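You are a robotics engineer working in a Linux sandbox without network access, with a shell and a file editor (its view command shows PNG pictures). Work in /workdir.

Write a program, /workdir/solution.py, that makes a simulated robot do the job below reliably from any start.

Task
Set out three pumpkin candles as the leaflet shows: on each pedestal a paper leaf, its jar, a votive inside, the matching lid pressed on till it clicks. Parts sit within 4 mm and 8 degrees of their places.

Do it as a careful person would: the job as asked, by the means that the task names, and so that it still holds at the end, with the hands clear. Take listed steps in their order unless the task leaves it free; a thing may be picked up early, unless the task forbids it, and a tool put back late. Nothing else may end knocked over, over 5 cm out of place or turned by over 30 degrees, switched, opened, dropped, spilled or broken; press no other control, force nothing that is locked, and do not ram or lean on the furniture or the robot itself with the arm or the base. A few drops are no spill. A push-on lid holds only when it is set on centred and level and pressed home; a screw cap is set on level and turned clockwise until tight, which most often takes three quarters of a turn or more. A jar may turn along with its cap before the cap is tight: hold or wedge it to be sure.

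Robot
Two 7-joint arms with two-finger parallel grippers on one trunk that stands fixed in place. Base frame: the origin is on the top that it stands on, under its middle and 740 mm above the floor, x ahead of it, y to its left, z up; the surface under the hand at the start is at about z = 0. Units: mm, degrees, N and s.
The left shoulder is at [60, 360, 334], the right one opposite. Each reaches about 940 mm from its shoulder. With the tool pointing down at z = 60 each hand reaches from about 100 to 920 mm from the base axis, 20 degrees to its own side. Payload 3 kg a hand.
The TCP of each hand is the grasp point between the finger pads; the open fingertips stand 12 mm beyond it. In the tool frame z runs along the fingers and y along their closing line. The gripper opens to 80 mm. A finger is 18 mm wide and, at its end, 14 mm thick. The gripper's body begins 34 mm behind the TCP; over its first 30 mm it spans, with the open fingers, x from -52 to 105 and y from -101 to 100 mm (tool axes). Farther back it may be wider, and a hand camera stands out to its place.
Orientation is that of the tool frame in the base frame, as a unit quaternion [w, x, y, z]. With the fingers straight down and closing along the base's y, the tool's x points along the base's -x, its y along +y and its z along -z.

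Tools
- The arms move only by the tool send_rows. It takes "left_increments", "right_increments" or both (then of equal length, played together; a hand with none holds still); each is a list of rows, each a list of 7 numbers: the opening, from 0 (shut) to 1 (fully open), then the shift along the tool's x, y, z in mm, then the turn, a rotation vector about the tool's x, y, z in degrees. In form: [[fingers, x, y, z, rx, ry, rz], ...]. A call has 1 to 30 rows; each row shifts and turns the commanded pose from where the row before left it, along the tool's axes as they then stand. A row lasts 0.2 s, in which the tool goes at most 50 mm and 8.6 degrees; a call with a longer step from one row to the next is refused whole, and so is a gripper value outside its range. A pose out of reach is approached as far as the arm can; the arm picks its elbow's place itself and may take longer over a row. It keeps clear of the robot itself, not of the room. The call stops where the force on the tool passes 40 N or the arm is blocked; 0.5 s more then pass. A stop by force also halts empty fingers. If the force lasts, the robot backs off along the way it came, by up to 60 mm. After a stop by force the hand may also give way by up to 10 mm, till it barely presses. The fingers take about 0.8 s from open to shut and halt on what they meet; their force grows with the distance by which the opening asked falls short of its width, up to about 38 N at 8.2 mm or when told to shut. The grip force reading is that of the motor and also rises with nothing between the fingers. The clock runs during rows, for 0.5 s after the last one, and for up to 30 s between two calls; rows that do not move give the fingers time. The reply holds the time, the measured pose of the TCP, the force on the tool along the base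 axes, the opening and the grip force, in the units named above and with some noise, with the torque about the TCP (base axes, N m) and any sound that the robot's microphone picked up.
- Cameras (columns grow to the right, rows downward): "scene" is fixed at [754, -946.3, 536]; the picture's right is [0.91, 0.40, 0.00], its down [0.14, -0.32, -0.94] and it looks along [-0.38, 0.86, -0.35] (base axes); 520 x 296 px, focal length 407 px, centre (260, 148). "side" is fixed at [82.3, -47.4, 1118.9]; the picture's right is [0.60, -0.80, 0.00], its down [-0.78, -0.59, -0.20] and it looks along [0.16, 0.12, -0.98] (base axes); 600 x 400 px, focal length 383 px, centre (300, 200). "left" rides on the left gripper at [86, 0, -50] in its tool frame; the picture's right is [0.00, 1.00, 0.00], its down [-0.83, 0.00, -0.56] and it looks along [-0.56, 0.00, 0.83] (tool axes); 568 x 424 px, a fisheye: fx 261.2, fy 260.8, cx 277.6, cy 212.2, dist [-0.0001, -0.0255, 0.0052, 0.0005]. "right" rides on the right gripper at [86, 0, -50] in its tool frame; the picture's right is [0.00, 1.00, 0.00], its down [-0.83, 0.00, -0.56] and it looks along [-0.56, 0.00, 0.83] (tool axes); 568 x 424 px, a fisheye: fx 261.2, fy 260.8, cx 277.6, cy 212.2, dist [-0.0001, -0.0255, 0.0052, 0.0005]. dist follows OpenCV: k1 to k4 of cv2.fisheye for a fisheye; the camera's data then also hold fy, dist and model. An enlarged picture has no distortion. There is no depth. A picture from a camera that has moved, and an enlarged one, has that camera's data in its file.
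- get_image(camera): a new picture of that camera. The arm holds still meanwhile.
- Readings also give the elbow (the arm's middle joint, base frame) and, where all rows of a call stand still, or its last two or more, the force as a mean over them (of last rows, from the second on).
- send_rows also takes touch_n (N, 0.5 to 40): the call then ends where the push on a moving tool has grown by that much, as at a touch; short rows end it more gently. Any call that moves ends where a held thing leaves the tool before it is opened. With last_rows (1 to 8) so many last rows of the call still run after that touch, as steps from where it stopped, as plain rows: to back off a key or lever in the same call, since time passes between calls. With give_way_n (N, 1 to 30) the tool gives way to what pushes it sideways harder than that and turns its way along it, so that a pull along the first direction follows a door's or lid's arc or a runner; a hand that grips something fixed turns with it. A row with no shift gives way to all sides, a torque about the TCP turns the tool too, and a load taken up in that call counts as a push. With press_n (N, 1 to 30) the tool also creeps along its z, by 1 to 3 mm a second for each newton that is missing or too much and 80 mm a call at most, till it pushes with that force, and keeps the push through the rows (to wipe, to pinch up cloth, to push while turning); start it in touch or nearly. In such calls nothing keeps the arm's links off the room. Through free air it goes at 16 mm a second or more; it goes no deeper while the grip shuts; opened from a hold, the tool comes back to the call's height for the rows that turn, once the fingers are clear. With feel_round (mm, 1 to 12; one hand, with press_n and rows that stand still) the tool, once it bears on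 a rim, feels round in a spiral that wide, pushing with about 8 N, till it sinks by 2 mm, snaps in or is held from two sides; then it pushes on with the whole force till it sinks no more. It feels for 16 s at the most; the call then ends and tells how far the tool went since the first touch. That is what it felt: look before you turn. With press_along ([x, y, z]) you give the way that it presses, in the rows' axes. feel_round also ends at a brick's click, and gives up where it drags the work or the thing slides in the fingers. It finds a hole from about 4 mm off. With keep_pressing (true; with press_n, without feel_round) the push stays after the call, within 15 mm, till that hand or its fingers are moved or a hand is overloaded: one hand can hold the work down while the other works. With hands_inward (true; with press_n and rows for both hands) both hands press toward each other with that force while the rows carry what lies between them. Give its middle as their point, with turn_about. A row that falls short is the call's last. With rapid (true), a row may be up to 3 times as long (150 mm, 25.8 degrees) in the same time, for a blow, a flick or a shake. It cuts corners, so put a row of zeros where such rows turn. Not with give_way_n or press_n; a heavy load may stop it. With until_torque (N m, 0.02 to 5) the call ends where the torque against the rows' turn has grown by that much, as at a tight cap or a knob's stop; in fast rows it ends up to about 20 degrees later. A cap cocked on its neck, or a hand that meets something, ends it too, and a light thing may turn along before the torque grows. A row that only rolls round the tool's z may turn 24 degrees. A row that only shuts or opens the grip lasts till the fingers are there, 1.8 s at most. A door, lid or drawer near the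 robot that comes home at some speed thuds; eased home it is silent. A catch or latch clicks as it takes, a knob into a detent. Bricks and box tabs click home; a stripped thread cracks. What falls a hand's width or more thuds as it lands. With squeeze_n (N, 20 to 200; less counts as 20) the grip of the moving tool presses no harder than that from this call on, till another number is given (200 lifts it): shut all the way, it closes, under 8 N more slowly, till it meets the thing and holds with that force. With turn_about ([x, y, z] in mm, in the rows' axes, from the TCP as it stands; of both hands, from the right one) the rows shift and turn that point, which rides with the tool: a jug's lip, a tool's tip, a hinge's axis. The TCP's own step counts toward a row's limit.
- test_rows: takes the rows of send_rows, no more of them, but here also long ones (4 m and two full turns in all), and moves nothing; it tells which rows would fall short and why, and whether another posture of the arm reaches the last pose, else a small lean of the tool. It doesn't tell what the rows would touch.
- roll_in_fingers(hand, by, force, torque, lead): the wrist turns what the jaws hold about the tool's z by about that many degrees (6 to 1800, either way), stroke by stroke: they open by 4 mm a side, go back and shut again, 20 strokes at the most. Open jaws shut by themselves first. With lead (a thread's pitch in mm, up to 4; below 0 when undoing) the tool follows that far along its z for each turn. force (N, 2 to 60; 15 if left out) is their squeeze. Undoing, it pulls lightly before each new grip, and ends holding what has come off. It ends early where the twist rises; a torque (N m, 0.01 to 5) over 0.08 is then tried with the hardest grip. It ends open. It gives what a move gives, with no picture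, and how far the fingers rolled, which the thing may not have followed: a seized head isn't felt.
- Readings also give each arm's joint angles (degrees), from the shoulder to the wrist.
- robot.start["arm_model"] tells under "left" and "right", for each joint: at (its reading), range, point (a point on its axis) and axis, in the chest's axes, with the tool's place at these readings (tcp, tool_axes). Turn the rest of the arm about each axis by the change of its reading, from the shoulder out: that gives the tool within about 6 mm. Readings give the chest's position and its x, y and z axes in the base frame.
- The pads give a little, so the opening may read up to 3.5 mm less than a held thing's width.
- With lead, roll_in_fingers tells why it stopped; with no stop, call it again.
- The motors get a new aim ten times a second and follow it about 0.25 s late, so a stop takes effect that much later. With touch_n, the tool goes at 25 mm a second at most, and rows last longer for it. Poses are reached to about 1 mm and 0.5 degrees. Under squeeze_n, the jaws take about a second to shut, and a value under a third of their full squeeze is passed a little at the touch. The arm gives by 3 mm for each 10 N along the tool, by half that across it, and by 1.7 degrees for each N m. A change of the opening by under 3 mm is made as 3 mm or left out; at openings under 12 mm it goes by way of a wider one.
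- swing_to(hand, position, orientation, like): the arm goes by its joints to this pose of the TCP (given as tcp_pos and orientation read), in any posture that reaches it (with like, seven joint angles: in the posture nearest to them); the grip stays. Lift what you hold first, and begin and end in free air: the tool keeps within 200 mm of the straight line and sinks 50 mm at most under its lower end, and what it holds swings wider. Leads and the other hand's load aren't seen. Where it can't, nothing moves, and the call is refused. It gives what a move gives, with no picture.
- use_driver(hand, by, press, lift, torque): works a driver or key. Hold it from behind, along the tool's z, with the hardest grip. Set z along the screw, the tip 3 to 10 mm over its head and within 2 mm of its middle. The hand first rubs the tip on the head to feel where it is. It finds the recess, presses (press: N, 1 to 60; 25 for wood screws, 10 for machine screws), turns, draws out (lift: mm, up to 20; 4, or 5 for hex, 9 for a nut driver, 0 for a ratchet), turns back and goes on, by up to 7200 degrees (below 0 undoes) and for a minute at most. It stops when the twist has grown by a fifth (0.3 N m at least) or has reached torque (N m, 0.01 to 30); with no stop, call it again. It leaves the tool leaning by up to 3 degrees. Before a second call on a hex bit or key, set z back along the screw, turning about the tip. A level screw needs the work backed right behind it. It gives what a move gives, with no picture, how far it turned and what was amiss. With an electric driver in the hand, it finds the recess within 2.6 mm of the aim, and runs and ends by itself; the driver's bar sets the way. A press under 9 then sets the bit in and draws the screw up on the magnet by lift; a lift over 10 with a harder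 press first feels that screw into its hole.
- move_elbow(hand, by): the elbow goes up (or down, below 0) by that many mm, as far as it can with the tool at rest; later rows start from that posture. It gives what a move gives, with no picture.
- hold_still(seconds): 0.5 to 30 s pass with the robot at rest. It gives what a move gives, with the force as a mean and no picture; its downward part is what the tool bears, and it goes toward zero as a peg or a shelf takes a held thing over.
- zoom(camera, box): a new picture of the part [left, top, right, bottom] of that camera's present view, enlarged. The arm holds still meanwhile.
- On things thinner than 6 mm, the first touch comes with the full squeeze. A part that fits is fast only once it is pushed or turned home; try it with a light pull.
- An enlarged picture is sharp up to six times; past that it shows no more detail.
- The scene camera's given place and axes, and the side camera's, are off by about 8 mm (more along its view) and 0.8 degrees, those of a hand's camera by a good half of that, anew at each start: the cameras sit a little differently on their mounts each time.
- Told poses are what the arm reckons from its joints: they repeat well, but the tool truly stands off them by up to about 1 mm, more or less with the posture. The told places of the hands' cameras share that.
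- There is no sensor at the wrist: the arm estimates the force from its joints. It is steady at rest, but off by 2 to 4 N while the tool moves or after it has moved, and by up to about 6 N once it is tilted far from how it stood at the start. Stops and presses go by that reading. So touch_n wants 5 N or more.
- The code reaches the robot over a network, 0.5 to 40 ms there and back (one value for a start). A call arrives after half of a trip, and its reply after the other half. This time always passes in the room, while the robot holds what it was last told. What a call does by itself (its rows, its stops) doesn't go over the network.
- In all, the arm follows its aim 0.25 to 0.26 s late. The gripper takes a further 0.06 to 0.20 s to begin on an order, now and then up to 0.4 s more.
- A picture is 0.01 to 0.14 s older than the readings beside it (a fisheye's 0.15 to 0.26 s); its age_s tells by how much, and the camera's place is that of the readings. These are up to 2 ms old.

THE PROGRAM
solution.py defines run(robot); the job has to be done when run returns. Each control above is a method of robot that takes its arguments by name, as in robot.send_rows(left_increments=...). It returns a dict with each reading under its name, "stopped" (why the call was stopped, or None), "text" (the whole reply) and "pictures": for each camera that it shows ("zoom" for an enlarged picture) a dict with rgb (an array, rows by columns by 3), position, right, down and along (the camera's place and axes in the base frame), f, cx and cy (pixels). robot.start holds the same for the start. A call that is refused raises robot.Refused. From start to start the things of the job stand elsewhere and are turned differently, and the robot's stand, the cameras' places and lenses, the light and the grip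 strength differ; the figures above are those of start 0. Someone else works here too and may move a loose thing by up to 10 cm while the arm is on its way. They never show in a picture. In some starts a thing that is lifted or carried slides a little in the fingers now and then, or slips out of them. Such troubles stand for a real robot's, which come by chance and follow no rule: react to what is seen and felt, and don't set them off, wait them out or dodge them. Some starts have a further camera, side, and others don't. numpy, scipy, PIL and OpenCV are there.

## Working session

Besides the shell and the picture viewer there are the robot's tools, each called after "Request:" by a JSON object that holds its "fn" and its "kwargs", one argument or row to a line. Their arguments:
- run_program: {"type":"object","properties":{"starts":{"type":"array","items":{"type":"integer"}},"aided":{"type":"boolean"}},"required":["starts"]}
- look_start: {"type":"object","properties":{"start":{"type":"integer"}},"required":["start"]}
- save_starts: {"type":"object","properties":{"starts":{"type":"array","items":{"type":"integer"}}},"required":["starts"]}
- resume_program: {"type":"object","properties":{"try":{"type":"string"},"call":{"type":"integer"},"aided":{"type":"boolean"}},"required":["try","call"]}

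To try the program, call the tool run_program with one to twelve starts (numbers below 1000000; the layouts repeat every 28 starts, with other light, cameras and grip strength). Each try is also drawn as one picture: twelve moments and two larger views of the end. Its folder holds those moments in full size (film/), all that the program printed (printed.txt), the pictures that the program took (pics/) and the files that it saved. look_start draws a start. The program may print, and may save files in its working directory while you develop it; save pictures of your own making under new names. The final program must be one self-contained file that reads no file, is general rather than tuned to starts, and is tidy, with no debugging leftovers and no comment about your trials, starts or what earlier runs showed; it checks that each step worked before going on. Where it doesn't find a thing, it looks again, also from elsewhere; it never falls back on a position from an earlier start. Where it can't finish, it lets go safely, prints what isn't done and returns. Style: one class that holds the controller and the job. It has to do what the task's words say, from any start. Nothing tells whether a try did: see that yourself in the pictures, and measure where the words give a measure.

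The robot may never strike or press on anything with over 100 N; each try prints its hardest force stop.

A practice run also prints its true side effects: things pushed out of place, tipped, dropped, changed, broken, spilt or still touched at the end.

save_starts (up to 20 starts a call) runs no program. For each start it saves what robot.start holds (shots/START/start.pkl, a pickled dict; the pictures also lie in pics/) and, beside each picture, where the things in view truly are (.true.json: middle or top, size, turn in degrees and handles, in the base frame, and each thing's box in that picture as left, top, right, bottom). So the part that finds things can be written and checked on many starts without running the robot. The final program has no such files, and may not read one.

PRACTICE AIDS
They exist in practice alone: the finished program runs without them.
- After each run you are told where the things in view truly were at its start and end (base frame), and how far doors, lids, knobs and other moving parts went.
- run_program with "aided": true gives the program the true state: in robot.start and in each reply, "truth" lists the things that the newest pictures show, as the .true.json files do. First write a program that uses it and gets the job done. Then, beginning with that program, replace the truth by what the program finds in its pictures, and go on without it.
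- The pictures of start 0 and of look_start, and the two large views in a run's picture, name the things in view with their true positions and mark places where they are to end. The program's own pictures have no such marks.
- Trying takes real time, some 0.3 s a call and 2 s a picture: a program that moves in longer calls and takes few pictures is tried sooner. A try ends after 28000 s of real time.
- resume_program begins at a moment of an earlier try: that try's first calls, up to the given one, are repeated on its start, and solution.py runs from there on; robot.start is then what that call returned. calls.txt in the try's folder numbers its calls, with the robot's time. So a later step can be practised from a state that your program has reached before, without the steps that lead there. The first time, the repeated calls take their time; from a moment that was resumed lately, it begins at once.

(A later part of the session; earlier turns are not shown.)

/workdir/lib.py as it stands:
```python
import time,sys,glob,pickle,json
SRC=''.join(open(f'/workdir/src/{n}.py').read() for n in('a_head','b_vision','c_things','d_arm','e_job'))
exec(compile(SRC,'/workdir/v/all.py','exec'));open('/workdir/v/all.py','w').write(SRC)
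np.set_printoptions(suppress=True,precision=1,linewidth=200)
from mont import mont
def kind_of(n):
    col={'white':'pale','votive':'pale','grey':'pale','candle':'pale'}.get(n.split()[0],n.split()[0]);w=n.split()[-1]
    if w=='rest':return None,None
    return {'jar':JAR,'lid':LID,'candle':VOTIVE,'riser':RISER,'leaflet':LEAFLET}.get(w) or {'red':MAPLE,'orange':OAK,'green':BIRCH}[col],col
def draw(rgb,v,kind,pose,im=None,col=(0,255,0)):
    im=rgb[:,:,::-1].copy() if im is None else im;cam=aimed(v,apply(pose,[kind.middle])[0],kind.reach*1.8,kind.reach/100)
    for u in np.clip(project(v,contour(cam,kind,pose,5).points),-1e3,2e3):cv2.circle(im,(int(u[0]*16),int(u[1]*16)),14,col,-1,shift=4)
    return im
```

```bash
cd /workdir; sed -n 441,910p src/e_job.py
```

```text
    def spots(self, part, rest):
        """Poses at open spots of the table for a part that lies as rest does, and their costs."""
        points = lattice(range(160, 680, 40), range(-540, 640, 40), [20]) + [*self.random.uniform(-20, 20, 2), 0]
        solids = self.solids(self.active, without=part)[1:]
        room = np.min([distance(solid, points) for solid in solids], 0) - part.kind.reach
        cost = np.maximum(1 - room / 110, 0) * 3 + np.maximum(25 - room, 0) / 2
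        cost[(room < 5) | (self.on_table(points) < 120)] = np.inf
        for place in self.raised:
            cost += 4 * np.maximum(1 - size(points - place) / 300, 0)
        cost += size(points[:, :2] - [400, 0]) / 250 + self.random.uniform(0, 0.5, len(points))
        best = [k for k in np.argsort(cost)[:16] if np.isfinite(cost[k])]
        if not best:
            raise RuntimeError('no free spot on the table')
        middle = middle_of(part.kind, rest)
        turned = all_round(shift(*-middle[:2]) @ rest, 30)
        return (shift(*points[best, :2].T)[:, None] @ turned).reshape(-1, 4, 4), np.repeat(cost[best], len(turned))

    def boxed_in(self, part, before):
        """Whether hardly a grip will reach a part once the parts before it are in their places."""
        poses = [other.pose for other in before]
        for other in before:
            other.pose = self.goals(other)[0]
        grips = part.hold.grips
        costs = [self.reach(arm, part, part.pose @ grips, grips)[0] for arm in self.arms]
        for other, pose in zip(before, poses):
            other.pose = pose
        return np.isfinite(costs).sum() < 3

    def choices(self, part, grips):
        """Each arm with each of a set of grips, and what it costs to take and to leave a part so."""
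        period = 360 / len(self.goals(part))
        alike = (grips.stance[:, None] == grips.stance) & ((grips.yaw[:, None] - grips.yaw) % period == 0)
        contacts, releases = part.pose @ grips.grips, self.release_poses(part, self.aims(part)[0], grips.grips)
        steep = np.where(np.abs(contacts[:, 2, 1]) > 0.35, np.inf, 3 * (1 + contacts[:, 2, 2]))
        for arm in self.arms:
            takes, begin = self.reach(arm, part, contacts, grips.grips)
            leaves = np.where(alike, self.reach(arm, part, releases, grips.grips)[0], np.inf).min(1)
            for grip, posture, take, leave in zip(grips.grips, begin, takes + steep + grips.cost, leaves + grips.cost):
                yield Record(arm=arm, grip=grip, posture=posture, take=take, leave=leave, spots=None)

    def plan(self, part, aside=False):
        """Chooses the arm and the grip for a part.  If no good grip serves both where it lies and at
        its place, it is first set down at a spot from which one does.  None if no grip reaches it."""
        choices = []
        for grips in part.hold.sets:
            choices += self.choices(part, grips)
            takers = sorted((c for c in choices if np.isfinite(c.take)), key=lambda c: c.take)
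            leavers = sorted((c for c in choices if np.isfinite(c.leave)), key=lambda c: c.leave)
            if takers and leavers and max(takers[0].take, leavers[0].leave) < 12:
                break
        if not leavers:
            self.dead_end(part, 'its place')
        if not takers:
            return None
        direct = min(takers, key=lambda c: c.take + c.leave + 0.3 * (c.arm is not self.active))
        good = direct.take + direct.leave < takers[0].take + leavers[0].leave + (20 if part.staged else 7)
        if good and not aside:
            return direct
        spots, cost = self.spots(part, np.eye(4))
        onward = np.min([c.leave + self.reach(c.arm, part, spots @ c.grip, c.grip)[0] for c in leavers[:30:6]], 0)
        for choice in takers[:12]:
            if np.isfinite(self.reach(choice.arm, part, spots @ choice.grip, choice.grip)[0] + onward).any():
                choice.spots = spots, cost + onward
                return choice
        if np.isfinite(direct.leave) and not aside:
            return direct
        takers[0].spots = self.spots(part, part.pose)
        return takers[0]

    def plan_righting(self, part):
        """Chooses the arm and the grip for a part that is upside down.  It is turned as far as the
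        table lets the hand, and set on its edge; if there is no room for such a grip, it is first
        moved into the open."""
        (edges, cost), choices = self.spots(part, part.hold.edge), []
        for arm, grip in product(self.arms, part.hold.grips):
            grips = part.kind.turns @ grip
            takes, begin = self.reach(arm, part, part.pose @ grips, grips)
            if np.isfinite(takes.min()):
                leave, k = self.reach(arm, part, edges @ grip, grip)[0].min(), takes.argmin()
                choices.append(Record(arm=arm, grip=grips[k], posture=begin[k], cost=takes[k] + min(leave, 25),
                                      spots=(edges @ inv(part.kind.turns[k]), cost) if np.isfinite(leave) else None))
        choice = min(choices, key=lambda c: c.cost, default=None)
        if choice and not choice.spots:
            choice.spots = self.spots(part, part.pose)
        return choice

    def way_out(self, part):
        """A short slide after which a grip reaches a leaf.  It shuns the way up the leaf's slope,
        where the leaf rest would be pushed along."""
        steps = np.vstack([ring(length, 0, count=12) for length in (30, 45, 60)])
        poses, coarse = shift(*steps.T) @ part.pose, part.hold.sets[0]
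        takes = [min((self.reach(arm, part, pose @ coarse.grips, coarse.grips)[0] + coarse.cost).min()
                     for arm in self.arms) for pose in poses]
        room = gaps(carried(poses, part.kind.balls), self.solids(self.active, without=part)[1:]).min(1)
        cost = np.minimum(takes, 60) + size(steps) / 5 + np.maximum(-steps @ part.pose[:3, 2], 0) - np.minimum(room, 5)
        return shift(*steps[np.argmin(cost + self.random.uniform(0, part.tries, len(steps)))])

    # ---- handling

    def passable(self, arm, part, contact):
        """Whether the way down to a pose of contact is clear of the things and of the robot itself."""
        way = approach(contact)
        if gaps(carried(way, hand_balls(part.hold.opening)), self.solids(arm, without=part)).min() < -2.5:
            return False
        return 'every row is in reach' in self.call('test_rows', **self.rows(arm, [way[2], contact], 20))['text']

    def approved(self, arm, part, contact):
        """Whether the robot itself knows a posture for a pose of contact, asked before the arm sets off."""
        tool = self.tool(arm)
        row = [part.hold.opening / 80, *(step_between(tool, contact).reshape(2, 3) @ tool[:3, :3]).ravel()]
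        reply = self.call('test_rows', **{f'{arm.name}_increments': [[float(value) for value in row]]})
        return 'no clear posture' not in reply['text']

    def descend(self, arm, part, *contacts):
        """Brings the tool to just above the first of these poses of contact to which the way is
        clear.  Returns that pose and the way back up."""
        for contact in contacts:
            if not self.passable(arm, part, contact):
                continue
            way, above = approach(contact), shift(z=7) @ contact
            met = self.glide(arm, [way[2]], touch_n=12) or self.glide(arm, [above], touch_n=8)
            if not met and self.off(arm, above) < 5:
                return contact, [way[2], way[0]]
            self.glide(arm, [way[1], way[0]])
            if met:
                part.shunned.append((arm, contact, 12))
                self.raised.append(contact[:3, 3])
                raise RuntimeError('the hand met something on its way down')
        part.shunned.append((arm, contacts[0], np.inf))
        raise RuntimeError('the way down is not clear')

    def go_over(self, arm, part, contact, posture):
        """Travels to the posture above a pose of contact, which stays shunned unless the arm gets there."""
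        part.shunned.append((arm, contact, 12))
        self.travel(arm, posture)
        part.shunned.pop()

    def hover(self, arm, part, grip, posture):
        """Takes the open hand over a part and finds the part again from there."""
        self.park(self.other(arm))
        self.set_fingers(arm, part.hold.opening)
        expected = part.pose
        self.go_over(arm, part, expected @ grip, posture)
        self.refind(arm, part, 14, part.mounted)
        if size(step_between(expected, part.pose)) > 20:
            raise RuntimeError('it lies otherwise than it seemed')

    def drag(self, part):
        """Slides a leaf whose stalk no grip reaches into the open, under the fingertips."""
        slide, contacts, choices = self.way_out(part), shift(z=4) @ part.pose @ FINGERTIPS, []
        for arm in self.arms:
            cost, begin = self.reach(arm, part, contacts, FINGERTIPS)
            cost += self.reach(arm, part, slide @ contacts, FINGERTIPS)[0]
            cost += gaps(carried(FINGERTIPS, hand_balls(part.hold.opening)), part.kind.solids[-1:])[:, 0] < 5
            choices += [Record(cost=cost[k], posture=begin[k], touch=FINGERTIPS[k], contact=contacts[k], arm=arm)
                        for k in np.flatnonzero(np.isfinite(cost))]
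        if not choices:
            self.dead_end(part)
        choices.sort(key=lambda c: c.cost)
        self.park(self.active)
        choice = next((c for c in choices[:12] if self.approved(c.arm, part, c.contact)), choices[0])
        arm, touch = choice.arm, choice.touch
        self.hover(arm, part, touch, choice.posture)
        self.descend(arm, part, shift(z=4) @ part.pose @ touch)
        self.glide(arm, [shift(z=-12) @ part.pose @ touch], 3, touch_n=6)
        self.glide(arm, [slide @ self.tool(arm)], 5, press_n=7, press_along=self.downward(arm))
        self.glide(arm, approach(self.tool(arm))[2::-2])
        part.pose = shift(*slide[:3, 3] / 2) @ part.pose
        self.refind(arm, part, 35)

    def grasp(self, arm, part, grip, posture):
        """Closes the fingers on a part, a little off their middle if there is no other room, and
        returns the way up."""
        hold = part.hold
        self.hover(arm, part, grip, posture)
        contact = part.pose @ grip
        sideways = unit(np.cross(contact[:3, Y], [0, 0, 1]))
        contact, way_up = self.descend(arm, part, *(shift(*sideways * mm) @ contact for mm in (0, 4, -4)))
        self.glide(arm, [contact], 4, touch_n=8)
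        self.set_fingers(arm, 0, squeeze_n=hold.squeeze)
        if abs(self.width(arm) - hold.width) > 2 + 0.12 * hold.width:
            part.shunned.append((arm, contact, 6))
            self.set_fingers(arm, hold.opening)
            self.glide(arm, way_up)
            raise RuntimeError('the fingers did not close on it')
        short = inv(contact) @ self.tool(arm)
        short[1, 3] = 0    # the closing fingers have centred the part
        arm.load, arm.grip = part, inv(part.pose) @ contact @ short
        return way_up

    def let_go(self, arm, pose, way_up):
        part, arm.load = arm.load, None
        part.pose = pose
        self.set_fingers(arm, part.hold.opening)
        self.glide(arm, way_up)

    def pick(self, arm, part, grip, posture):
        way_up = self.grasp(arm, part, grip, posture)
        part.pose, part.mounted, part.done, part.fallen = None, False, False, False
        self.glide(arm, way_up)

    def nudge(self, part):
        """Corrects a part that sits nearly right by a short move, in which the arm's own errors
        cancel.  A closed jar may be moved by its lid; a leaf that carries a jar is slid."""
        riders = [other for other in self.stack(part)[part.level:] if other.mounted]
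        step = step_between(part.pose, nearest(self.aims(part), part.pose)) * [1, 1, 0, 0, 0, 1]
        correction, choices = nudged(part.pose, step) @ inv(part.pose), []
        for fine, arm, handle in product((0, 1), self.arms, riders if part.level else [part]):
            if fine and min(choice[0] for choice in choices) < 12:
                break
            grips = handle.hold.sets[fine]
            cost, begin = self.reach(arm, handle, handle.pose @ grips.grips)
            cost += self.reach(arm, handle, correction @ handle.pose @ grips.grips)[0] + grips.cost
            choices.append((cost.min(), begin[cost.argmin()], grips.grips[cost.argmin()], arm, handle))
        cost, posture, grip, arm, handle = min(choices, key=lambda choice: choice[0])
        if np.isinf(cost):
            self.dead_end(part)
        way_up = self.grasp(arm, handle, grip, posture)
        for rider in riders:
            rider.pose = correction @ rider.pose
        contact, lift = handle.pose @ arm.grip, shift(z=2 if part.level or len(riders) == 1 else 0)
        self.glide(arm, [lift @ self.tool(arm), lift @ contact, contact], 2, touch_n=10)
        self.let_go(arm, handle.pose, [correction @ pose for pose in way_up])
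        self.judge(part)

    def measure_grip(self, arm):
        """Measures how the load sits in the fingers, in which it may have slid.  Tells whether
        nothing is amiss with it, as far as the hand does not hide it."""
        kind, grip = arm.load.kind, arm.grip
        view = self.snapshot(arm, middle_of(kind, self.tool(arm) @ inv(grip)), kind.reach * 1.15 + 8)
        tool, hue = self.tool(arm), colour_map(view, arm.load.colour)

        def refine(pose):
            return fit([view], [hue], kind, pose, (2, 1, 2) + (arm.load.hold.play,) * 3, (3, 2, 1.5, 1, 1), tool)

        found = refine(tool @ inv(grip))
        hidden = found.shown < 0.25
        fits = [found] + [refine(shift(z=-drop) @ tool @ spin(Y, angle) @ inv(grip))
                          for drop, angle in lattice((0, -3, 3, 6), (0, -8, 8))[1:] if not hidden]
        if kind.name == 'leaf':
            hanging = locate([view], kind, arm.load.colour, tool @ sagged(grip))
            if sample(view, hue * view.open, apply(hanging, kind.inside)[None]).mean() > 0.3:
                fits.append(fit([view], [hue], kind, hanging, (5, 2, 5, 12, 12, 12), kind.reaches, tool))
        slid = max(fits, key=lambda result: result.evidence)
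        if slid.shown > 0.25 and slid.quality > (0.7 if hidden else found.quality + 0.15):
            found = slid
        elif hidden:
            return True
        if found.quality > 0.5:
            arm.grip = inv(found.pose) @ tool
        return found.quality > 0.35

    def measure_support(self, arm, part):
        """Looks at what the part is to be set on or into, and returns where to aim from here.
        The load hides much of the riser, so that this look at it counts only half."""
        if part.level >= 2:
            self.refind(arm, self.stack(part)[1], 8)
            return self.aims(part)
        seat = shift(part.pedestal.x)
        return shift(*step_between(self.riser.pose @ seat, self.see_riser(arm) @ seat)[:2] / 2) @ self.aims(part)

    def downward(self, arm):
        return (-self.tool(arm)[2, :3]).tolist()

    def press(self, arm):
        """Presses a lid straight down until it clicks.  If it does not while it is held, it is left
        to settle level, and pressed with the fingertips on its dome."""
        arm.aim = None
        for opening, force in ((0, 18), (19, 18), (19, 26)):
            if not self.clicked and opening != arm.opening:
                self.set_fingers(arm, opening)
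            if not self.clicked:
                still = {f'{arm.name}_increments': [[opening / 80] + [0] * 6] * 8}
                self.call('send_rows', **still, press_n=force, press_along=self.downward(arm))

    def place(self, arm, spots=None):
        """Sets the load in its place, or down at the best of these spots with their costs."""
        part = arm.load
        targets, extra = spots or (self.aims(part), 0)
        releases = self.release_poses(part, targets, arm.grip)
        cost, begin = self.reach(arm, part, releases, arm.grip)
        best = np.argmin(cost + extra + size(begin - self.joints(arm)) / 300)
        if np.isinf(cost[best]):
            raise RuntimeError('it cannot be set down from this grip')
        self.go_over(arm, part, releases[best], begin[best])
        target, planned = targets[best], arm.grip
        if not self.measure_grip(arm) and spots is None:
            raise RuntimeError('it is not held as it should be')
        if size(step_between(planned, arm.grip)) > 18:
            raise RuntimeError('it has slid in the fingers')
        if spots is None:
            target = self.measure_support(arm, part)[best]
        self.clicked = False
        contact, way_up = self.descend(arm, part, self.release_poses(part, target, arm.grip))
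        last = 1 if part.level == 0 else 0 if part.kind is VOTIVE and spots is None else -4
        self.glide(arm, [shift(z=last) @ contact], 2, touch_n=6)
        if part.kind is LID and spots is None:
            self.press(arm)
        self.let_go(arm, target, way_up)
        if spots is None:
            self.check(part)
        elif part.hold is not part.kind.hold:
            self.lose(part, target)
        else:
            part.staged = True
            self.refind(arm, part, 10)

    def put_down(self, arm, spots):
        """Sets the load down where it is meant to go or, failing that, somewhere on the table: level
        if the grip allows, else on its edge."""
        part = arm.load
        for attempt, lean in enumerate((0, 0, 0, 0, 0, 18, 18, 36, 36)):
            try:
                return self.place(arm, spots if attempt < 3 else self.spots(part, grounded(part.kind, spin(Y, lean))))
            except self.SETBACKS as setback:
                if not arm.load:
                    raise
                print(f'{self.describe(part)}: {setback}')
        tool = self.tool(arm)
        self.glide(arm, [shift(z=-tool[2, 3]) @ tool], touch_n=6)
        self.let_go(arm, None, [tool])
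        self.lose(part, tool)

    def inspect(self, parts):
        """Measures parts of one pedestal from straight above, against the riser.  What is not made
        out is looked for again from other sides."""
        middle = middle_of(parts[0].kind, parts[0].pose)
        poses, extra = lookouts(middle, 240, (27, 34, 41)), 0
        for slack in (10, 25, 45):
            arm = self.go_and_see(self.arms, middle, poses, extra)
            extra += 20 * (size(step_between(poses, self.tool(arm))[:, 3:]) < 70)
            correction = self.riser.pose @ inv(self.see_riser(arm))
            for part in parts:
                pose = self.find_at(arm, part, part.pose, slack, level=True)
                if pose is not None:
                    part.pose, parts = correction @ pose, [other for other in parts if other is not part]
            if not parts:
                return
        self.lose(parts[0], parts[0].pose)
        raise RuntimeError(f'the {self.describe(parts[0])} is not on its pedestal')

    def judge(self, part):
        """Measures the leaf and the jar on a pedestal where this part has been moved.  A closed jar
        is where its lid is."""
        leaf, jar, _, lid = self.stack(part)
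        self.inspect([other for other in (lid if lid.mounted else jar, leaf) if other.mounted])
        if lid.mounted:
            jar.pose[:2, 3] = lid.pose[:2, 3]
        for other in (leaf, jar):
            if other.mounted:
                off, turned = self.miss(other)
                limits = self.LIMITS[min(other.misses // 2 + other.done, 2)]
                other.done = off < limits[0] and turned < limits[1]
                if not other.done:
                    other.misses += 1
                    print(f'{self.describe(other)}: it sits {off:.1f} mm and {turned:.0f} degrees off')

    def check(self, part):
        """Checks a part that has just been set in its place.  A votive that is seen in its jar goes
        with the jar from then on."""
        votive = self.stack(part)[2]
        if part is votive:
            self.inspect([part])
            part.done, part.pose = True, None
            return
        if part.kind is LID and not self.clicked:
            self.inspect([part])
            raise RuntimeError('it did not click')
        part.mounted, part.done = True, part.kind is LID
        self.judge(part)
        if part.kind is JAR and votive.done:
            votive.pose = self.goals(votive)[0]
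            self.check(votive)

    # ---- the job

    def describe(self, part):
        colour = {'pale': 'white'}.get(part.colour, part.colour)
        if part.kind is VOTIVE:
            return 'votive for the ' + self.describe(self.stack(part)[1])
        return f'{colour} {part.kind.name}'

    def next_part(self):
        """All leaves come first, then the jars, the votives and the lids."""
        due = [part for part in self.parts if not part.done and part.tries < self.TRIES
               and all(below.done for below in self.stack(part)[:part.level])]
        return min(due, key=lambda part: (part.level, part.tries // 3), default=None)

    def advance(self, part, aside=False):
        """Takes a part one move nearer to its place, or only aside to an open spot."""
        self.seek([other for other in self.parts if other is part or other.fallen], 4)
        if part.pose is None:
            part.fallen = True
            raise RuntimeError('it was not found')
        jar = self.stack(part)[1]
        if part.mounted and (max(self.miss(part)) < 15 or self.stack(part)[3].mounted):
            return self.nudge(part)
        if part.level == 0 and jar.mounted:
            part, aside = jar, True
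        upset = tilt(part.pose) > 110
        part.hold = part.kind.righting if upset else part.kind.hold
        choice = self.plan_righting(part) if upset else self.plan(part, aside)
        if choice:
            self.pick(choice.arm, part, choice.grip, choice.posture)
            self.put_down(choice.arm, choice.spots)
        elif part.level == 0:
            self.drag(part)
        else:
            self.make_room(part, aside)
            self.dead_end(part)

    def make_room(self, part, aside):
        """Moves a loose neighbour away from a part that no grip reaches, and looks at that anew."""
        near = [other for other in self.parts if other is not part and other.pose is not None and not other.mounted
                and size(other.pose[:3, 3] - part.pose[:3, 3]) < 130]
        if near and not aside:
            self.advance(near[part.tries % len(near)], True)
        self.lose(part, part.pose)
        self.seek([part], 4)

    def attempt(self, name, step, *arguments):
        try:
            step(*arguments)
        except self.SETBACKS as setback:
            print(f'{name}: {setback}')
            return False
        return True

    def try_part(self, part, aside=False):
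        """One try at a part, which ends with empty hands."""
        self.attempt(self.describe(part), self.advance, part, aside)
        if self.active.load:
            self.attempt(self.describe(part), self.put_down, self.active, None)

    def prepare(self):
        """Finds all parts, and sets aside those that would be out of reach when their turn comes."""
        self.attempt('survey', self.seek, self.parts, 10)
        self.raised = [leaf.pose[:3, 3] for leaf in self.parts[:3] if leaf.pose is not None]
        for number, part in enumerate(self.parts):
            for _ in range(4):
                if part.level and (part.fallen or part.pose is not None and self.boxed_in(part, self.parts[:number])):
                    self.try_part(part, aside=True)

    def work(self):
        """Goes on until each part is done or has had its tries."""
        while part := self.next_part():
            if self.riser.doubts > 1:
                self.attempt('riser', self.follow_riser)
            part.tries += 1
            self.try_part(part)

    def run(self):
        postures_above = SURVEYING + np.outer([0, -20, 20, -35], np.eye(7)[0])
        if any(self.attempt('survey', self.survey, posture) for posture in postures_above):
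            self.prepare()
            self.work()
            for lid in self.parts[-3:]:
                if lid.mounted:
                    self.attempt('last look', self.judge, lid)
            self.work()
            self.attempt('parking', self.park, self.active)
        undone = [self.describe(part) for part in self.parts if not part.done]
        print('Not done: ' + ', '.join(undone) if undone else 'All three candles are set out.')


def run(robot):
    CandleSetter(robot).run()
```

```bash
cd /workdir; cat src/b_vision.py
```

```text
# ---------------------------------------------------------------- vision

# Colours as (log red/green, log green/blue), less those of the table top.
PALETTE = [('wood', 0.0, 0.0), ('wood', 0.05, 0.08), ('pale', -0.11, -0.14), ('pale', -0.16, -0.28),
           ('blue', -0.42, -0.48), ('green', -0.25, 0.39), ('red', 0.62, -0.12),
           ('orange', 0.26, 0.34), ('orange', 0.48, 0.45), ('orange', 0.33, 0.08)]
COLOURS = ('red', 'green', 'blue', 'orange', 'pale')
CONTRAST = np.array([2.5, 2.0, 1.0], np.float32)    # what two chromas and brightness count at an edge
CHANCE = 0.35                                       # the share of a wrong outline that meets some edge
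STANDING, LOOSE = (10, 10, 0.3, 0.3, 0.3, 20), (20, 20, 6, 10, 10, 20)    # how far a fit may take a thing
FLOORS = (0, 16)                                    # the heights of the table and of the leaf rest
TOP = lattice(range(-60, 840, 4), range(-900, 1000, 4), [0]).reshape(225, -1, 3)    # a grid on the table


def make_view(picture, mount=np.eye(4), table=None):
    """A picture with its camera, which sits off its told place by the mount."""
    told = shift(*picture['position'])
    axes = np.column_stack([picture['right'], picture['down'], picture['along']])
    told[:3, :3] = Rotation.from_matrix(axes).as_matrix()
    red, green, blue = cv2.split(np.log(picture['rgb'].astype(np.float32) + 8))
    return Record(told=told, pose=told @ mount, table=table, shape=red.shape,
                  f=np.array([picture['f'], picture.get('fy', picture['f'])]),
                  centre=np.array([picture['cx'], picture['cy']]) - 0.5,
                  dist=picture['dist'] if picture.get('model') == 'fisheye' else None,
                  pixels=np.dstack([red - green, green - blue, (red + green + blue) / 3]),
                  open=np.ones(red.shape, np.float32))


def project(camera, points):
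    seen = (np.asarray(points, float) - camera.pose[:3, 3]) @ camera.pose[:3, :3]
    if camera.dist is None:
        return camera.centre + camera.f * seen[..., :2] / np.maximum(seen[..., 2:], 1)
    angle = np.arctan2(size(seen[..., :2]), seen[..., 2])[..., None]
    bent = angle * np.polyval([*camera.dist[::-1], 1], np.minimum(angle, 1.3) ** 2)
    return camera.centre + camera.f * unit(seen[..., :2]) * bent


def sample(camera, image, points):
    """What the image holds where a 2-d array of points shows; zero outside it."""
    return cv2.remap(image, project(camera, points).astype(np.float32), None, cv2.INTER_LINEAR)


def blurred(image, pixels):
    return cv2.GaussianBlur(image.astype(np.float32), (0, 0), pixels)


def grown(mask, pixels):
    return cv2.dilate(mask, cv2.getStructuringElement(cv2.MORPH_ELLIPSE, (2 * pixels + 1,) * 2))


def aimed(view, target, radius, scale):
    """A virtual camera at the view's place that looks at a target with scale mm to the pixel."""
    ray = target - view.pose[:3, 3]
    down = unit(np.cross(ray, view.pose[:3, 0]))
    pose = view.pose.copy()
    pose[:3, :3] = np.column_stack([np.cross(down, unit(ray)), down, unit(ray)])
    half = int(radius / scale)
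    return Record(pose=pose, f=size(ray) / scale, centre=half, dist=None, shape=(2 * half + 1,) * 2,
                  depth=size(ray), scale=scale)


def screen(camera):
    """The points, at its target's depth, that the pixels of a virtual camera show."""
    rows, columns = camera.shape
    flat = (lattice(range(rows), range(columns))[:, ::-1] - camera.centre) / camera.f
    return apply(camera.pose, np.column_stack([flat, np.ones(len(flat))]) * camera.depth).reshape(rows, columns, 3)


def polygon(camera, piece, pose):
    """The corners of a piece's outline as (x, y, z, column, row), clockwise in the picture.
    A flat piece is taken as it is listed, any other as convex."""
    points = apply(pose, piece)
    pixels = np.clip(project(camera, points), -2e4, 2e4).astype(np.float32)
    order = cv2.convexHull(pixels, returnPoints=False)[:, 0] if np.ptp(piece[:, 2]) else np.arange(len(piece))
    if cv2.contourArea(pixels[order], oriented=True) < 0:
        order = order[::-1]
    return np.hstack([points, pixels])[order]


def filled(camera, polygons):
    mask = np.zeros(camera.shape, np.uint8)
    for corner_list in polygons:
        cv2.fillPoly(mask, [np.round(corner_list[:, 3:] * 16).astype(np.int32)], 1, shift=4)
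    return mask


def hide(view, pieces, pose, degrees):
    """Marks what these pieces cover, and a margin of so many degrees, as not to be used."""
    ahead = [piece[unit(apply(inv(view.pose) @ pose, piece))[:, 2] > 0.15] for piece in pieces]
    mask = filled(view, [polygon(view, piece, pose) for piece in ahead if len(piece) > 2])
    view.open[grown(mask, int(np.radians(degrees) * view.f[0]) + 1) > 0] = 0


def middle_of(kind, pose):
    return apply(pose, [kind.middle])[0]


def grounded(kind, pose):
    """The pose raised or lowered until the thing just touches the table."""
    return shift(z=-apply(pose, np.vstack(sum(kind.layers, [])))[:, 2].min()) @ pose


def contour(camera, kind, pose, gap):
    """Points along the visible edges of a thing, about gap pixels apart, with outward normals."""
    from_above = (camera.pose[:3, 3] - pose[:3, 3]) @ pose[:3, 2] > kind.middle[2]
    cover, found = np.zeros(camera.shape, np.uint8), []
    for layer in kind.layers if from_above else kind.layers[::-1]:
        outlines = [polygon(camera, piece, pose) for piece in layer]
        starts = np.vstack(outlines)
        sides = np.vstack([np.roll(outline, -1, 0) for outline in outlines]) - starts
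        ends = np.cumsum(size(sides[:, 3:]))
        along = np.arange(gap / 2, ends[-1], gap)
        side = np.searchsorted(ends, along)
        spots = starts[side] + sides[side] * (1 - (ends[side] - along) / size(sides[side, 3:]))[:, None]
        normals = unit(sides[side, 3:])[:, ::-1] * [1, -1]
        mask = filled(camera, outlines)
        u, v = np.clip(np.round(spots[:, 3:] + 1.7 * normals), 0, camera.shape[0] - 1).astype(int).T
        free = (mask[v, u] == 0) & (grown(cover, 2)[v, u] == 0)
        stress = kind.stress if layer is kind.layers[0] else 1
        marks = np.tile([gap * camera.scale * stress, layer is kind.layers[-1]], (len(spots), 1))
        found.append(np.hstack([spots, normals, marks])[free])
        cover |= mask
    found = np.vstack(found)
    return Record(points=found[:, :3], pixels=found[:, 3:5], normals=found[:, 5:7],
                  lengths=found[:, 7], outer=found[:, 8], cover=cover)


def table_colour(view):
    """The chroma of the table top, from a view over it."""
    chroma = sample(view, blurred(view.pixels, 1), TOP[40:165, 140:350])[..., :2].reshape(-1, 2)
    warm = np.median(chroma[chroma.sum(1) >= np.median(chroma.sum(1))], 0)
    return np.median(chroma[size(chroma - warm) < 0.1], 0)


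def colour_map(view, colour):
    """How much each pixel of a view has the colour, from 0 to 1.  The wood's own colour is
    followed across the picture, as the light's sheen pales it."""
    chroma = cv2.resize(view.pixels[..., :2], None, fx=0.5, fy=0.5, interpolation=cv2.INTER_AREA) - view.table
    coarse, sheen, width = chroma[::4, ::4], 0, view.f[0] / 60
    for _ in range(5):
        wood = size(coarse - sheen) < 0.07
        sheen = blurred(coarse * wood[..., None], width) / (blurred(wood, width)[..., None] + 0.02)
    plain = chroma - cv2.resize(sheen, chroma.shape[1::-1])
    misses = [size((plain if name == 'wood' else chroma) - tone) for name, *tone in PALETTE]
    wanted = np.array([name == colour for name, *_ in PALETTE], np.float32)
    return cv2.resize(wanted[np.argmin(misses, 0)], view.shape[::-1])


def colour_of(view, kind, pose):
    """The colour of a thing in a view.  Pale counts little, as any glaze shows it in its sheen."""
    cover = filled(view, [polygon(view, piece, pose) for piece in sum(kind.layers, [])]) * view.open
    return max(COLOURS, key=lambda colour: (colour_map(view, colour) * cover).sum() * (0.4 if colour == 'pale' else 1))


def blobs(view, colour, region):
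    """Where patches of a colour and of a part's size lie in a region of the table, the clearest first."""
    grid = TOP + [0, 0, 20]
    patch = sample(view, colour_map(view, colour) * view.open, grid)
    peak = blurred(patch, 3 if colour == 'pale' else 6) - 1.6 * blurred(patch, 16)
    found = (peak >= grown(peak, 9)) & (peak > 0.1) & region
    return grid[found][np.argsort(-peak[found])]


def locate(views, kind, colour, poses):
    """Of many poses, that at which a thing covers most of its colour and is least fringed by it."""
    score = np.zeros(len(poses))
    for view in views:
        hue = blurred((colour_map(view, colour) - 0.5) * view.open, 2)
        for first in range(0, len(poses), 20000):
            batch = slice(first, first + 20000)
            score[batch] += sample(view, hue, apply(poses[batch], kind.inside)).mean(1)
            score[batch] -= sample(view, hue, apply(poses[batch], kind.fringe)).mean(1)
    return poses[score.argmax()]


def match(view, hue, kind, guesses, slack):
    """Slides each guessed pose level across the picture by up to slack mm, to where its edges
    and its colour agree best.  Returns the poses, the best first."""
    middle = apply(guesses, [kind.middle])[:, 0].mean(0)
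    camera = aimed(view, middle, kind.reach * 1.4 + slack, kind.grain)
    stamp = aimed(view, middle, kind.reach * 1.4, kind.grain)
    points = screen(camera)
    blur = max(0.6, 0.5 * size(project(view, points[camera.centre, camera.centre + 1]) - project(view, middle)))
    usable = sample(view, view.open, points) > 0.99
    tint = ((sample(view, blurred(hue, blur), points) - 0.4) * usable).astype(np.float32)
    pixels = sample(view, blurred(view.pixels, blur), points) * CONTRAST
    across, down = (cv2.Sobel(pixels, -1, *order, scale=1 / 8) for order in ((1, 0), (0, 1)))
    inner = grown((~usable).astype(np.uint8), 2) == 0
    edges = []
    for angle in np.arange(8) * np.pi / 8:
        strength = size(across * np.cos(angle) + down * np.sin(angle))
        squarely = (strength ** 2 / ((across ** 2 + down ** 2).sum(-1) + 1e-9)) ** 4
        edges.append(blurred(inner * (squarely * strength / (strength + 0.04) - 0.15), 0.8))
    span = camera.shape[0] - stamp.shape[0] + 1
    scores, poses = [], []
    for guess in guesses:
        line = contour(stamp, kind, guess, 3)
        stencil = (2.0 * line.cover - grown(line.cover, 4)) * kind.trust * kind.grain ** 2 * 4 / kind.reach
        score = cv2.matchTemplate(tint, stencil.astype(np.float32), cv2.TM_CCORR)
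        sectors = np.round(np.arctan2(line.normals[:, 1], line.normals[:, 0]) * 8 / np.pi).astype(int) % 8
        spots = np.clip(np.round(line.pixels), 0, stamp.shape[0] - 1).astype(int)
        for (u, v), sector, length in zip(spots, sectors, line.lengths):
            score += length * edges[sector][v:v + span, u:u + span]
        row, col = np.unravel_index(score.argmax(), score.shape)
        ray = points[row + stamp.centre, col + stamp.centre] - view.pose[:3, 3]
        slide = view.pose[:3, 3] + ray * (middle[2] - view.pose[2, 3]) / ray[2] - middle
        scores.append(score[row, col])
        poses.append(shift(*slide) @ guess)
    return np.array(poses)[np.argsort(scores)[::-1]]


def edge_offsets(view, hue, kind, pose, reach):
    """Searches the picture for the edges of a thing, up to reach mm to either side of where the
    pose puts them."""
    camera = aimed(view, middle_of(kind, pose), kind.reach * 1.8, kind.reach / 100)
    line = contour(camera, kind, pose, 4)
    rays = unit(line.points - view.pose[:3, 3])
    tangents = unit(np.cross(rays, line.normals @ camera.pose[:3, :2].T))
    normals = np.cross(tangents, rays)
    pixel = 1 / np.median(size(project(view, line.points + normals) - project(view, line.points)))
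    blur = max(1.1 * pixel, reach / 12)
    steps = np.linspace(-1, 1, 61) * (reach + 2 * blur)
    spacing = steps[1] - steps[0]
    across = line.points[:, None] + steps[:, None] * normals[:, None]
    profile = sum(sample(view, view.pixels, across + side * blur * tangents[:, None]) for side in (-1.5, 0, 1.5)) / 3
    slope = size(gaussian_filter1d(profile * CONTRAST, blur / spacing, axis=1, order=1)) * blur / spacing
    fade = -gaussian_filter1d(sample(view, hue, across), 7, axis=1, order=1, mode='nearest') * 7 / 0.4
    usable = sample(view, view.open, across) > 0.99
    usable = gaussian_filter1d(usable.astype(float), blur / spacing, axis=1) > 0.995
    peaks = (slope >= np.roll(slope, 1, 1)) & (slope >= np.roll(slope, -1, 1)) & usable & (np.abs(steps) <= reach)
    merit = peaks * np.sqrt(slope) * np.exp(-0.5 * (steps / reach) ** 2)
    merit *= 1 + 2 * kind.trust * line.outer[:, None] * np.clip(fade, 0, 1)
    rows, best = np.arange(len(merit)), np.clip(merit.argmax(1), 1, len(steps) - 2)
    before, top, after = (slope[rows, best + k] for k in (-1, 0, 1))
    between = np.clip(0.5 * (before - after) / np.minimum(before - 2 * top + after, -1e-9), -1, 1)
    return Record(points=line.points, normals=normals, offsets=steps[best] + spacing * between, pixel=pixel,
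                  lengths=line.lengths * usable[:, len(steps) // 2], whole=line.lengths.sum(),
                  sure=np.minimum(top / 0.03, 1) ** 2 * (merit.max(1) > 0))


def fit(views, hues, kind, pose, spread, reaches, frame=np.eye(4), mount_spread=(0,) * 6, anchors=()):
    """Fits a thing's pose to the edges in the views; spread tells how far it may stray along and
    about the axes of frame.  The camera's mount is fitted too if it is given room, also to the
    anchors: (view, hue, kind, pose) of what has a known place.  Tells which share of the edges was
    shown, the quality (the share of those that agree), the evidence (the length of edge that agrees
    beyond chance) and the balance (the length that agrees less that which does not)."""
    room = np.maximum(np.concatenate([spread, mount_spread]), 1e-4)
    axes, strayed, mount = frame[:3, :3], np.zeros(12), inv(views[0].told) @ views[0].pose
    for reach in reaches:
        found, slopes = [], []
        for view, hue, seen, where in [*((view, hue, kind, pose) for view, hue in zip(views, hues)), *anchors]:
            if any(mount_spread):
                view = Record(**{**vars(view), 'pose': view.told @ mount})
            edges = edge_offsets(view, hue, seen, where, reach)
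            lever = np.radians(np.cross(edges.points - pose[:3, 3], edges.normals))
            swing = np.radians(np.cross(edges.points - view.pose[:3, 3], edges.normals))
            own, eye = axes * (seen is kind), view.pose[:3, :3]
            slopes.append(np.hstack([edges.normals @ own, lever @ own, -edges.normals @ eye, -swing @ eye]))
            found.append(np.column_stack([edges.offsets, edges.lengths, edges.lengths / edges.whole, edges.sure,
                                          np.full(len(lever), 0.25 + edges.pixel)]))
        slope = np.vstack(slopes)
        offsets, lengths, weights, sure, noise = np.vstack(found).T
        step = np.zeros(12)
        for share in (0.6, 0.4, 0.25, 0.2):
            scale = np.maximum(share * reach, noise)
            pull = 40 * weights * sure / (scale ** 2 * (1 + ((offsets - slope @ step) / scale) ** 2) ** 2)
            step = np.linalg.solve(slope.T * pull @ slope + np.diag(room ** -2),
                                   slope.T @ (pull * offsets) - strayed / room ** 2)
        strayed += step
        pose = nudged(pose, np.concatenate([axes @ step[:3], axes @ step[3:6]]))
        mount = mount @ nudged(np.eye(4), step[6:])
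    agree = sure * np.exp(-((offsets - slope @ step) / noise) ** 2)
    return Record(kind=kind, pose=pose, mount=mount, shown=weights.sum() / len(views),
                  quality=agree @ weights / (weights.sum() + 1e-3), evidence=(agree - CHANCE) @ lengths,
                  balance=(2 * agree - 1) @ lengths)


def stem_side(view, hue, pose):
    """A lid's dome is the same at ten turns: the one at which its stem's edges agree best, the
    stem covers most of what is not coloured like the dome, and its cap most gold."""
    camera = aimed(view, middle_of(LID, pose), LID.reach * 1.2, 0.4)
    pixels, usable = (sample(view, image, screen(camera)) for image in (view.pixels, view.open))
    stem, dome = LID.layers

    def mask(pieces, turn):
        return usable * filled(camera, [polygon(camera, piece, turn) for piece in pieces])

    cover = mask(dome, pose) > 0
    if not cover.any():
        return pose
    unlike = (pixels - np.median(pixels[cover], 0)) * CONTRAST
    glint = blurred(unlike[..., 2] > 0.3, 1.5) > 0.1
    odd = (np.minimum(size(unlike), 1.0) - 0.45) * cover * ~glint
    gold = np.clip(1.5 - size((pixels[..., :2] - view.table - (0.13, 0.38)) / (0.16, 0.28)), 0, 1) - 0.3

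    def merit(turn):
        coloured = (odd * mask(stem, turn) + gold * mask(stem[-1:], turn)).sum() * camera.scale ** 2
        return coloured + fit([view], [hue], LID, turn, STANDING, (1.5, 1)).evidence

    return max(pose @ JAR.turns, key=merit)


def recognise(view, kind, colour, guesses, slack, level=False):
    """The best fit of a thing that lies within slack mm of one of the guessed poses.  A leaf is
    held to the guess's height and slope only if it is known to be level; else it is laid flat on
    the table or on the leaf rest where that fits as well."""
    def refine(pose, flat=level):
        standing = flat or (kind.name != 'leaf' and abs(tilt(pose) - 90) > 85)
        return fit([view], [hue], kind, pose, STANDING if standing else LOOSE, kind.reaches)

    hue = colour_map(view, colour)
    ranked = match(view, hue, kind, guesses, slack)
    upside_down = [pose for pose in ranked[4:] if tilt(pose) > 140]    # these have few edges, and rank low
    best = max(map(refine, [*ranked[:4], *upside_down[:2]]), key=lambda found: found.balance)
    if kind is LID and tilt(best.pose) < 90:
        return refine(stem_side(view, hue, best.pose))
    if kind is LID:    # how it has rolled does not matter
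        best.pose = best.pose @ spin(Z, np.degrees(np.arctan2(best.pose[2, 1], best.pose[2, 0])) - 18)
    for height in FLOORS if kind.name == 'leaf' else ():
        if abs(best.pose[2, 3] - height) < 5 and tilt(best.pose) < 4:
            flat = refine(shift(*best.pose[:2, 3], height) @ spin(Z, heading(best.pose)), True)
            return flat if flat.quality > best.quality - 0.1 else best
    return best


def table_edge(view):
    """The y at which the table ends on the left."""
    wood = sample(view, colour_map(view, 'wood'), TOP[55:180]).mean(0)
    return TOP[0, np.argmax(np.cumsum(wood - 0.3)), 1]
```

```bash
cd /workdir; ls runs | tail -12; d=runs/045_start2024; ls $d $d/film; cat $d/printed.txt; wc -l $d/calls.txt; ls $d/pics | wc -l; cat rp.py | head -80; cat mk.py mkdev.py
```

```text
044_start1426
044_start1427
045_start2016
045_start2017
045_start2018
045_start2019
045_start2020
045_start2021
045_start2022
045_start2023
045_start2024
045_start2025
runs/045_start2024:
calls.txt
film
film.png
pics
printed.txt
solution.py

runs/045_start2024/film:
00_0s.png
01_33s.png
02_81s.png
03_104s.png
04_146s.png
05_203s.png
06_281s.png
07_385s.png
08_540s.png
09_682s.png
10_799s.png
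11_901s.png
white jar: the hand met something on its way down
white jar: the white jar is not where it was
votive for the white jar: it slipped out of the fingers
votive for the white jar: it was not found
votive for the white jar: no grip reaches it
votive for the white jar: no grip reaches it
votive for the white jar: the arm found no way there
votive for the white jar: the arm found no way there
votive for the white jar: the arm found no way there
votive for the white jar: the arm found no way there
votive for the white jar: the arm found no way there
votive for the white jar: the arm found no way there
votive for the white jar: the arm found no way there
votive for the white jar: the arm found no way there
votive for the white jar: it lies otherwise than it seemed
votive for the white jar: no grip reaches it
votive for the white jar: no grip reaches it
votive for the white jar: no grip reaches it
votive for the white jar: no grip reaches it
votive for the white jar: no grip reaches it
votive for the white jar: no grip reaches it
votive for the white jar: no grip reaches it
Not done: votive for the white jar, white lid
571 runs/045_start2024/calls.txt
292
"""replay helpers"""
from lib import *
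import os
class Run:
    def __init__(s,name):
        s.dir=name if os.path.isdir(str(name)) else glob.glob(f'runs/{name}*')[0]
        d=pickle.load(open(s.dir+'/log.pkl','rb'));s.log,s.events=d if isinstance(d,tuple) else (d,[])
        files=sorted((f for f in glob.glob(s.dir+'/pics/*.png') if not os.path.basename(f).startswith('000')),key=lambda f:int(os.path.basename(f).split('_')[0]))
        s.file=dict(zip([i for i,(n,k,r) in enumerate(s.log) if n in('zoom','get_image') and isinstance(r,dict)],files))
    def reply(s,i):
        n,k,r=s.log[i]
        if isinstance(r,str):return r
        return {**r,'pictures':{c:{**p,'rgb':cv2.imread(s.file[i] if i else f'{s.dir}/pics/000_{c}.png')[:,:,::-1]} for c,p in r['pictures'].items()}}
    def truth(s,i,thing,near=None):
        """true record of a thing, from the newest picture up to call i"""
        for j in range(min(i,len(s.log))-1,-1,-1):
            r=s.log[j][2]
            if isinstance(r,dict) and r.get('pictures') and 'truth' in r:
                c=[t for t in r['truth'] if kind_of(t['name'])[0] is thing.kind and kind_of(t['name'])[1]==thing.colour]
                if c:return min(c,key=lambda t:0 if near is None else size(np.array(t['centre'])-near[:3,3]))
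                if near is not None and thing.kind is not RISER:return None
    def setter(s,snap,cls=None):
        c=(cls or CandleSetter)(Player(s,snap['n']));T=[c.riser,c.leaflet]+c.parts;c.T=T
        for t,d in zip(T,snap['things']):vars(t).update(pickle.loads(pickle.dumps(d)))
        for a,d in zip(c.arms,snap['arms']):vars(a).update({**d,'load':None if d['load'] is None else T[d['load']]})
        c.wall=snap['wall'];c.active=c.arms[snap['active']=='right']
        for n,k,r in s.log[:snap['n']]:
            if n in('send_rows','swing_to','hold_still') and isinstance(r,dict):c.state,c.at_rest=r,n=='hold_still'
        return c
    def args(s,c,e):return [(c.T if x[0]=='T' else c.arms)[x[1]] if isinstance(x,tuple) else x for x in e['args']]
class Refused(Exception):pass
class Player:
    Refused=Refused
    def __init__(s,run,n=1):s.run,s.n,s.start=run,n,run.reply(0)
    def __getattr__(s,name):
        def call(**k):
            ok=(name,) if name not in('zoom','get_image') else('zoom','get_image')
            while s.run.log[s.n][0] not in ok:s.n+=1
            r=s.run.reply(s.n);s.n+=1
            if isinstance(r,str):raise Refused(r)
            if len(ok)>1:s.last=p=next(iter(r['pictures'].values()));r['pictures']={c:p for c in('zoom','left','right')}
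            return r
        return call
MID={'leaf':14,'jar':24,'votive':19,'lid':25,'riser':37.5,'leaflet':133}
def err(thing,pose,t):
    if pose is None:return 'None'
    if t is None:return 'no truth'
    k=thing.kind;x={id(MAPLE):.6,id(OAK):-.8,id(BIRCH):1}.get(id(k),0)
    d=apply(pose,[(x,0,MID[k.name])])[0]-t['centre'];per=360/len(getattr(k,'turns',[0]))
    y=0 if k is VOTIVE else (heading(pose)-t['yaw']+per/2)%per-per/2
    return f"{d[0]:5.1f}{d[1]:5.1f}{d[2]:5.1f} y{y:5.1f} t{tilt(pose):3.0f}/{t['tilt']:.0f}"
def nm(t):return t.colour[:3]+t.kind.name[:3]
def report(R,only=None,lo=0,hi=9999):
    for e in sorted(R.events,key=lambda e:(e['after']['n'],-e['before']['n'])):
        n=e['name']
        if not lo<=e['after']['n']<=hi:continue
        if 'error' in e and n in('advance','place') and not(n=='advance' and any(o.get('error')==e['error'] and o['name']=='place' and o['after']['n']==e['after']['n'] for o in R.events)):print('     !!',e['error'][:60])
        if n=='plan' and 'error' not in e:print('--')
        if only and n not in only:continue
        if n in('advance','plan','pick','place','descend','seek','press','drag','judge','measure_support','inspect','nudge','check'):
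            if 'error' in e and n=='advance':pass
            continue
        c=R.setter(e['after']);a=R.args(c,e);i=e['after']['n'];h=f"{i:4d} {n[:9]:9s} {a[0].name[0] if a and hasattr(a[0],'name') else ' '}"
        if n=='find_at':print(h,nm(a[1]),err(a[1],e.get('result'),R.truth(i,a[1],a[2])))
        elif n=='measure_grip':
            p=a[0].load;P=c.tool(a[0])@inv(a[0].grip);t=R.truth(i,p,P);g=e['before']['arms'][a[0].name=='right']['grip']
            print(h,nm(p),err(p,P,t),'| blind',err(p,c.tool(a[0])@inv(g),t),e.get('error',''))
        elif n in('calibrate','find_fixtures') or n=='measure_support' and a[1].level<2:
            print(h,'riser ',err(c.riser,c.riser.pose,R.truth(i,c.riser)),step_between(np.eye(4),a[0].mount).round(2) if n=='calibrate' else '',e.get('error',''))
        elif n=='see_riser':print(h,'riser ',err(c.riser,e.get('result'),R.truth(i,c.riser)))
        elif n=='scan':
            for t,b in zip(c.T,e['before']['things']):
                if b['pose'] is None and t.pose is not None:print(h,nm(t),err(t,t.pose,R.truth(i,t)) if t.kind is not VOTIVE else t.pose[:3,3])
def moves(R,a,b):
    for i in range(a,b):
        n,k,r=R.log[i]
        if isinstance(r,str):print(i,n,'REFUSED',r);continue
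        if n not in('send_rows','swing_to','test_rows'):continue
        if n=='test_rows':print(i,r['text'][:150]);continue
        h=k.get('hand') or ('left' if 'left_increments' in k else 'right')
import sys
src=''.join(open(f'/workdir/src/{n}.py').read() for n in('a_head','b_vision','c_things','d_arm','e_job'))
if sys.argv[1:]!=['final']:src+=open('/workdir/dev_tail.py').read()
open('/workdir/solution.py','w').write(src);compile(src,'solution.py','exec')
"""solution.py = src + dev logging + a custom scenario (file defines scenario(c, tap))"""
import sys
src=''.join(open(f'/workdir/src/{n}.py').read() for n in('a_head','b_vision','c_things','d_arm','e_job'))
tail=open('/workdir/dev_tail.py').read().replace('CandleSetter(tap).run()','scenario(CandleSetter(tap), tap)')
src+=tail+'\nARGS='+repr(sys.argv[2:])+'\n'+open(sys.argv[1]).read()
open('/workdir/solution.py','w').write(src);compile(src,'solution.py','exec')
```

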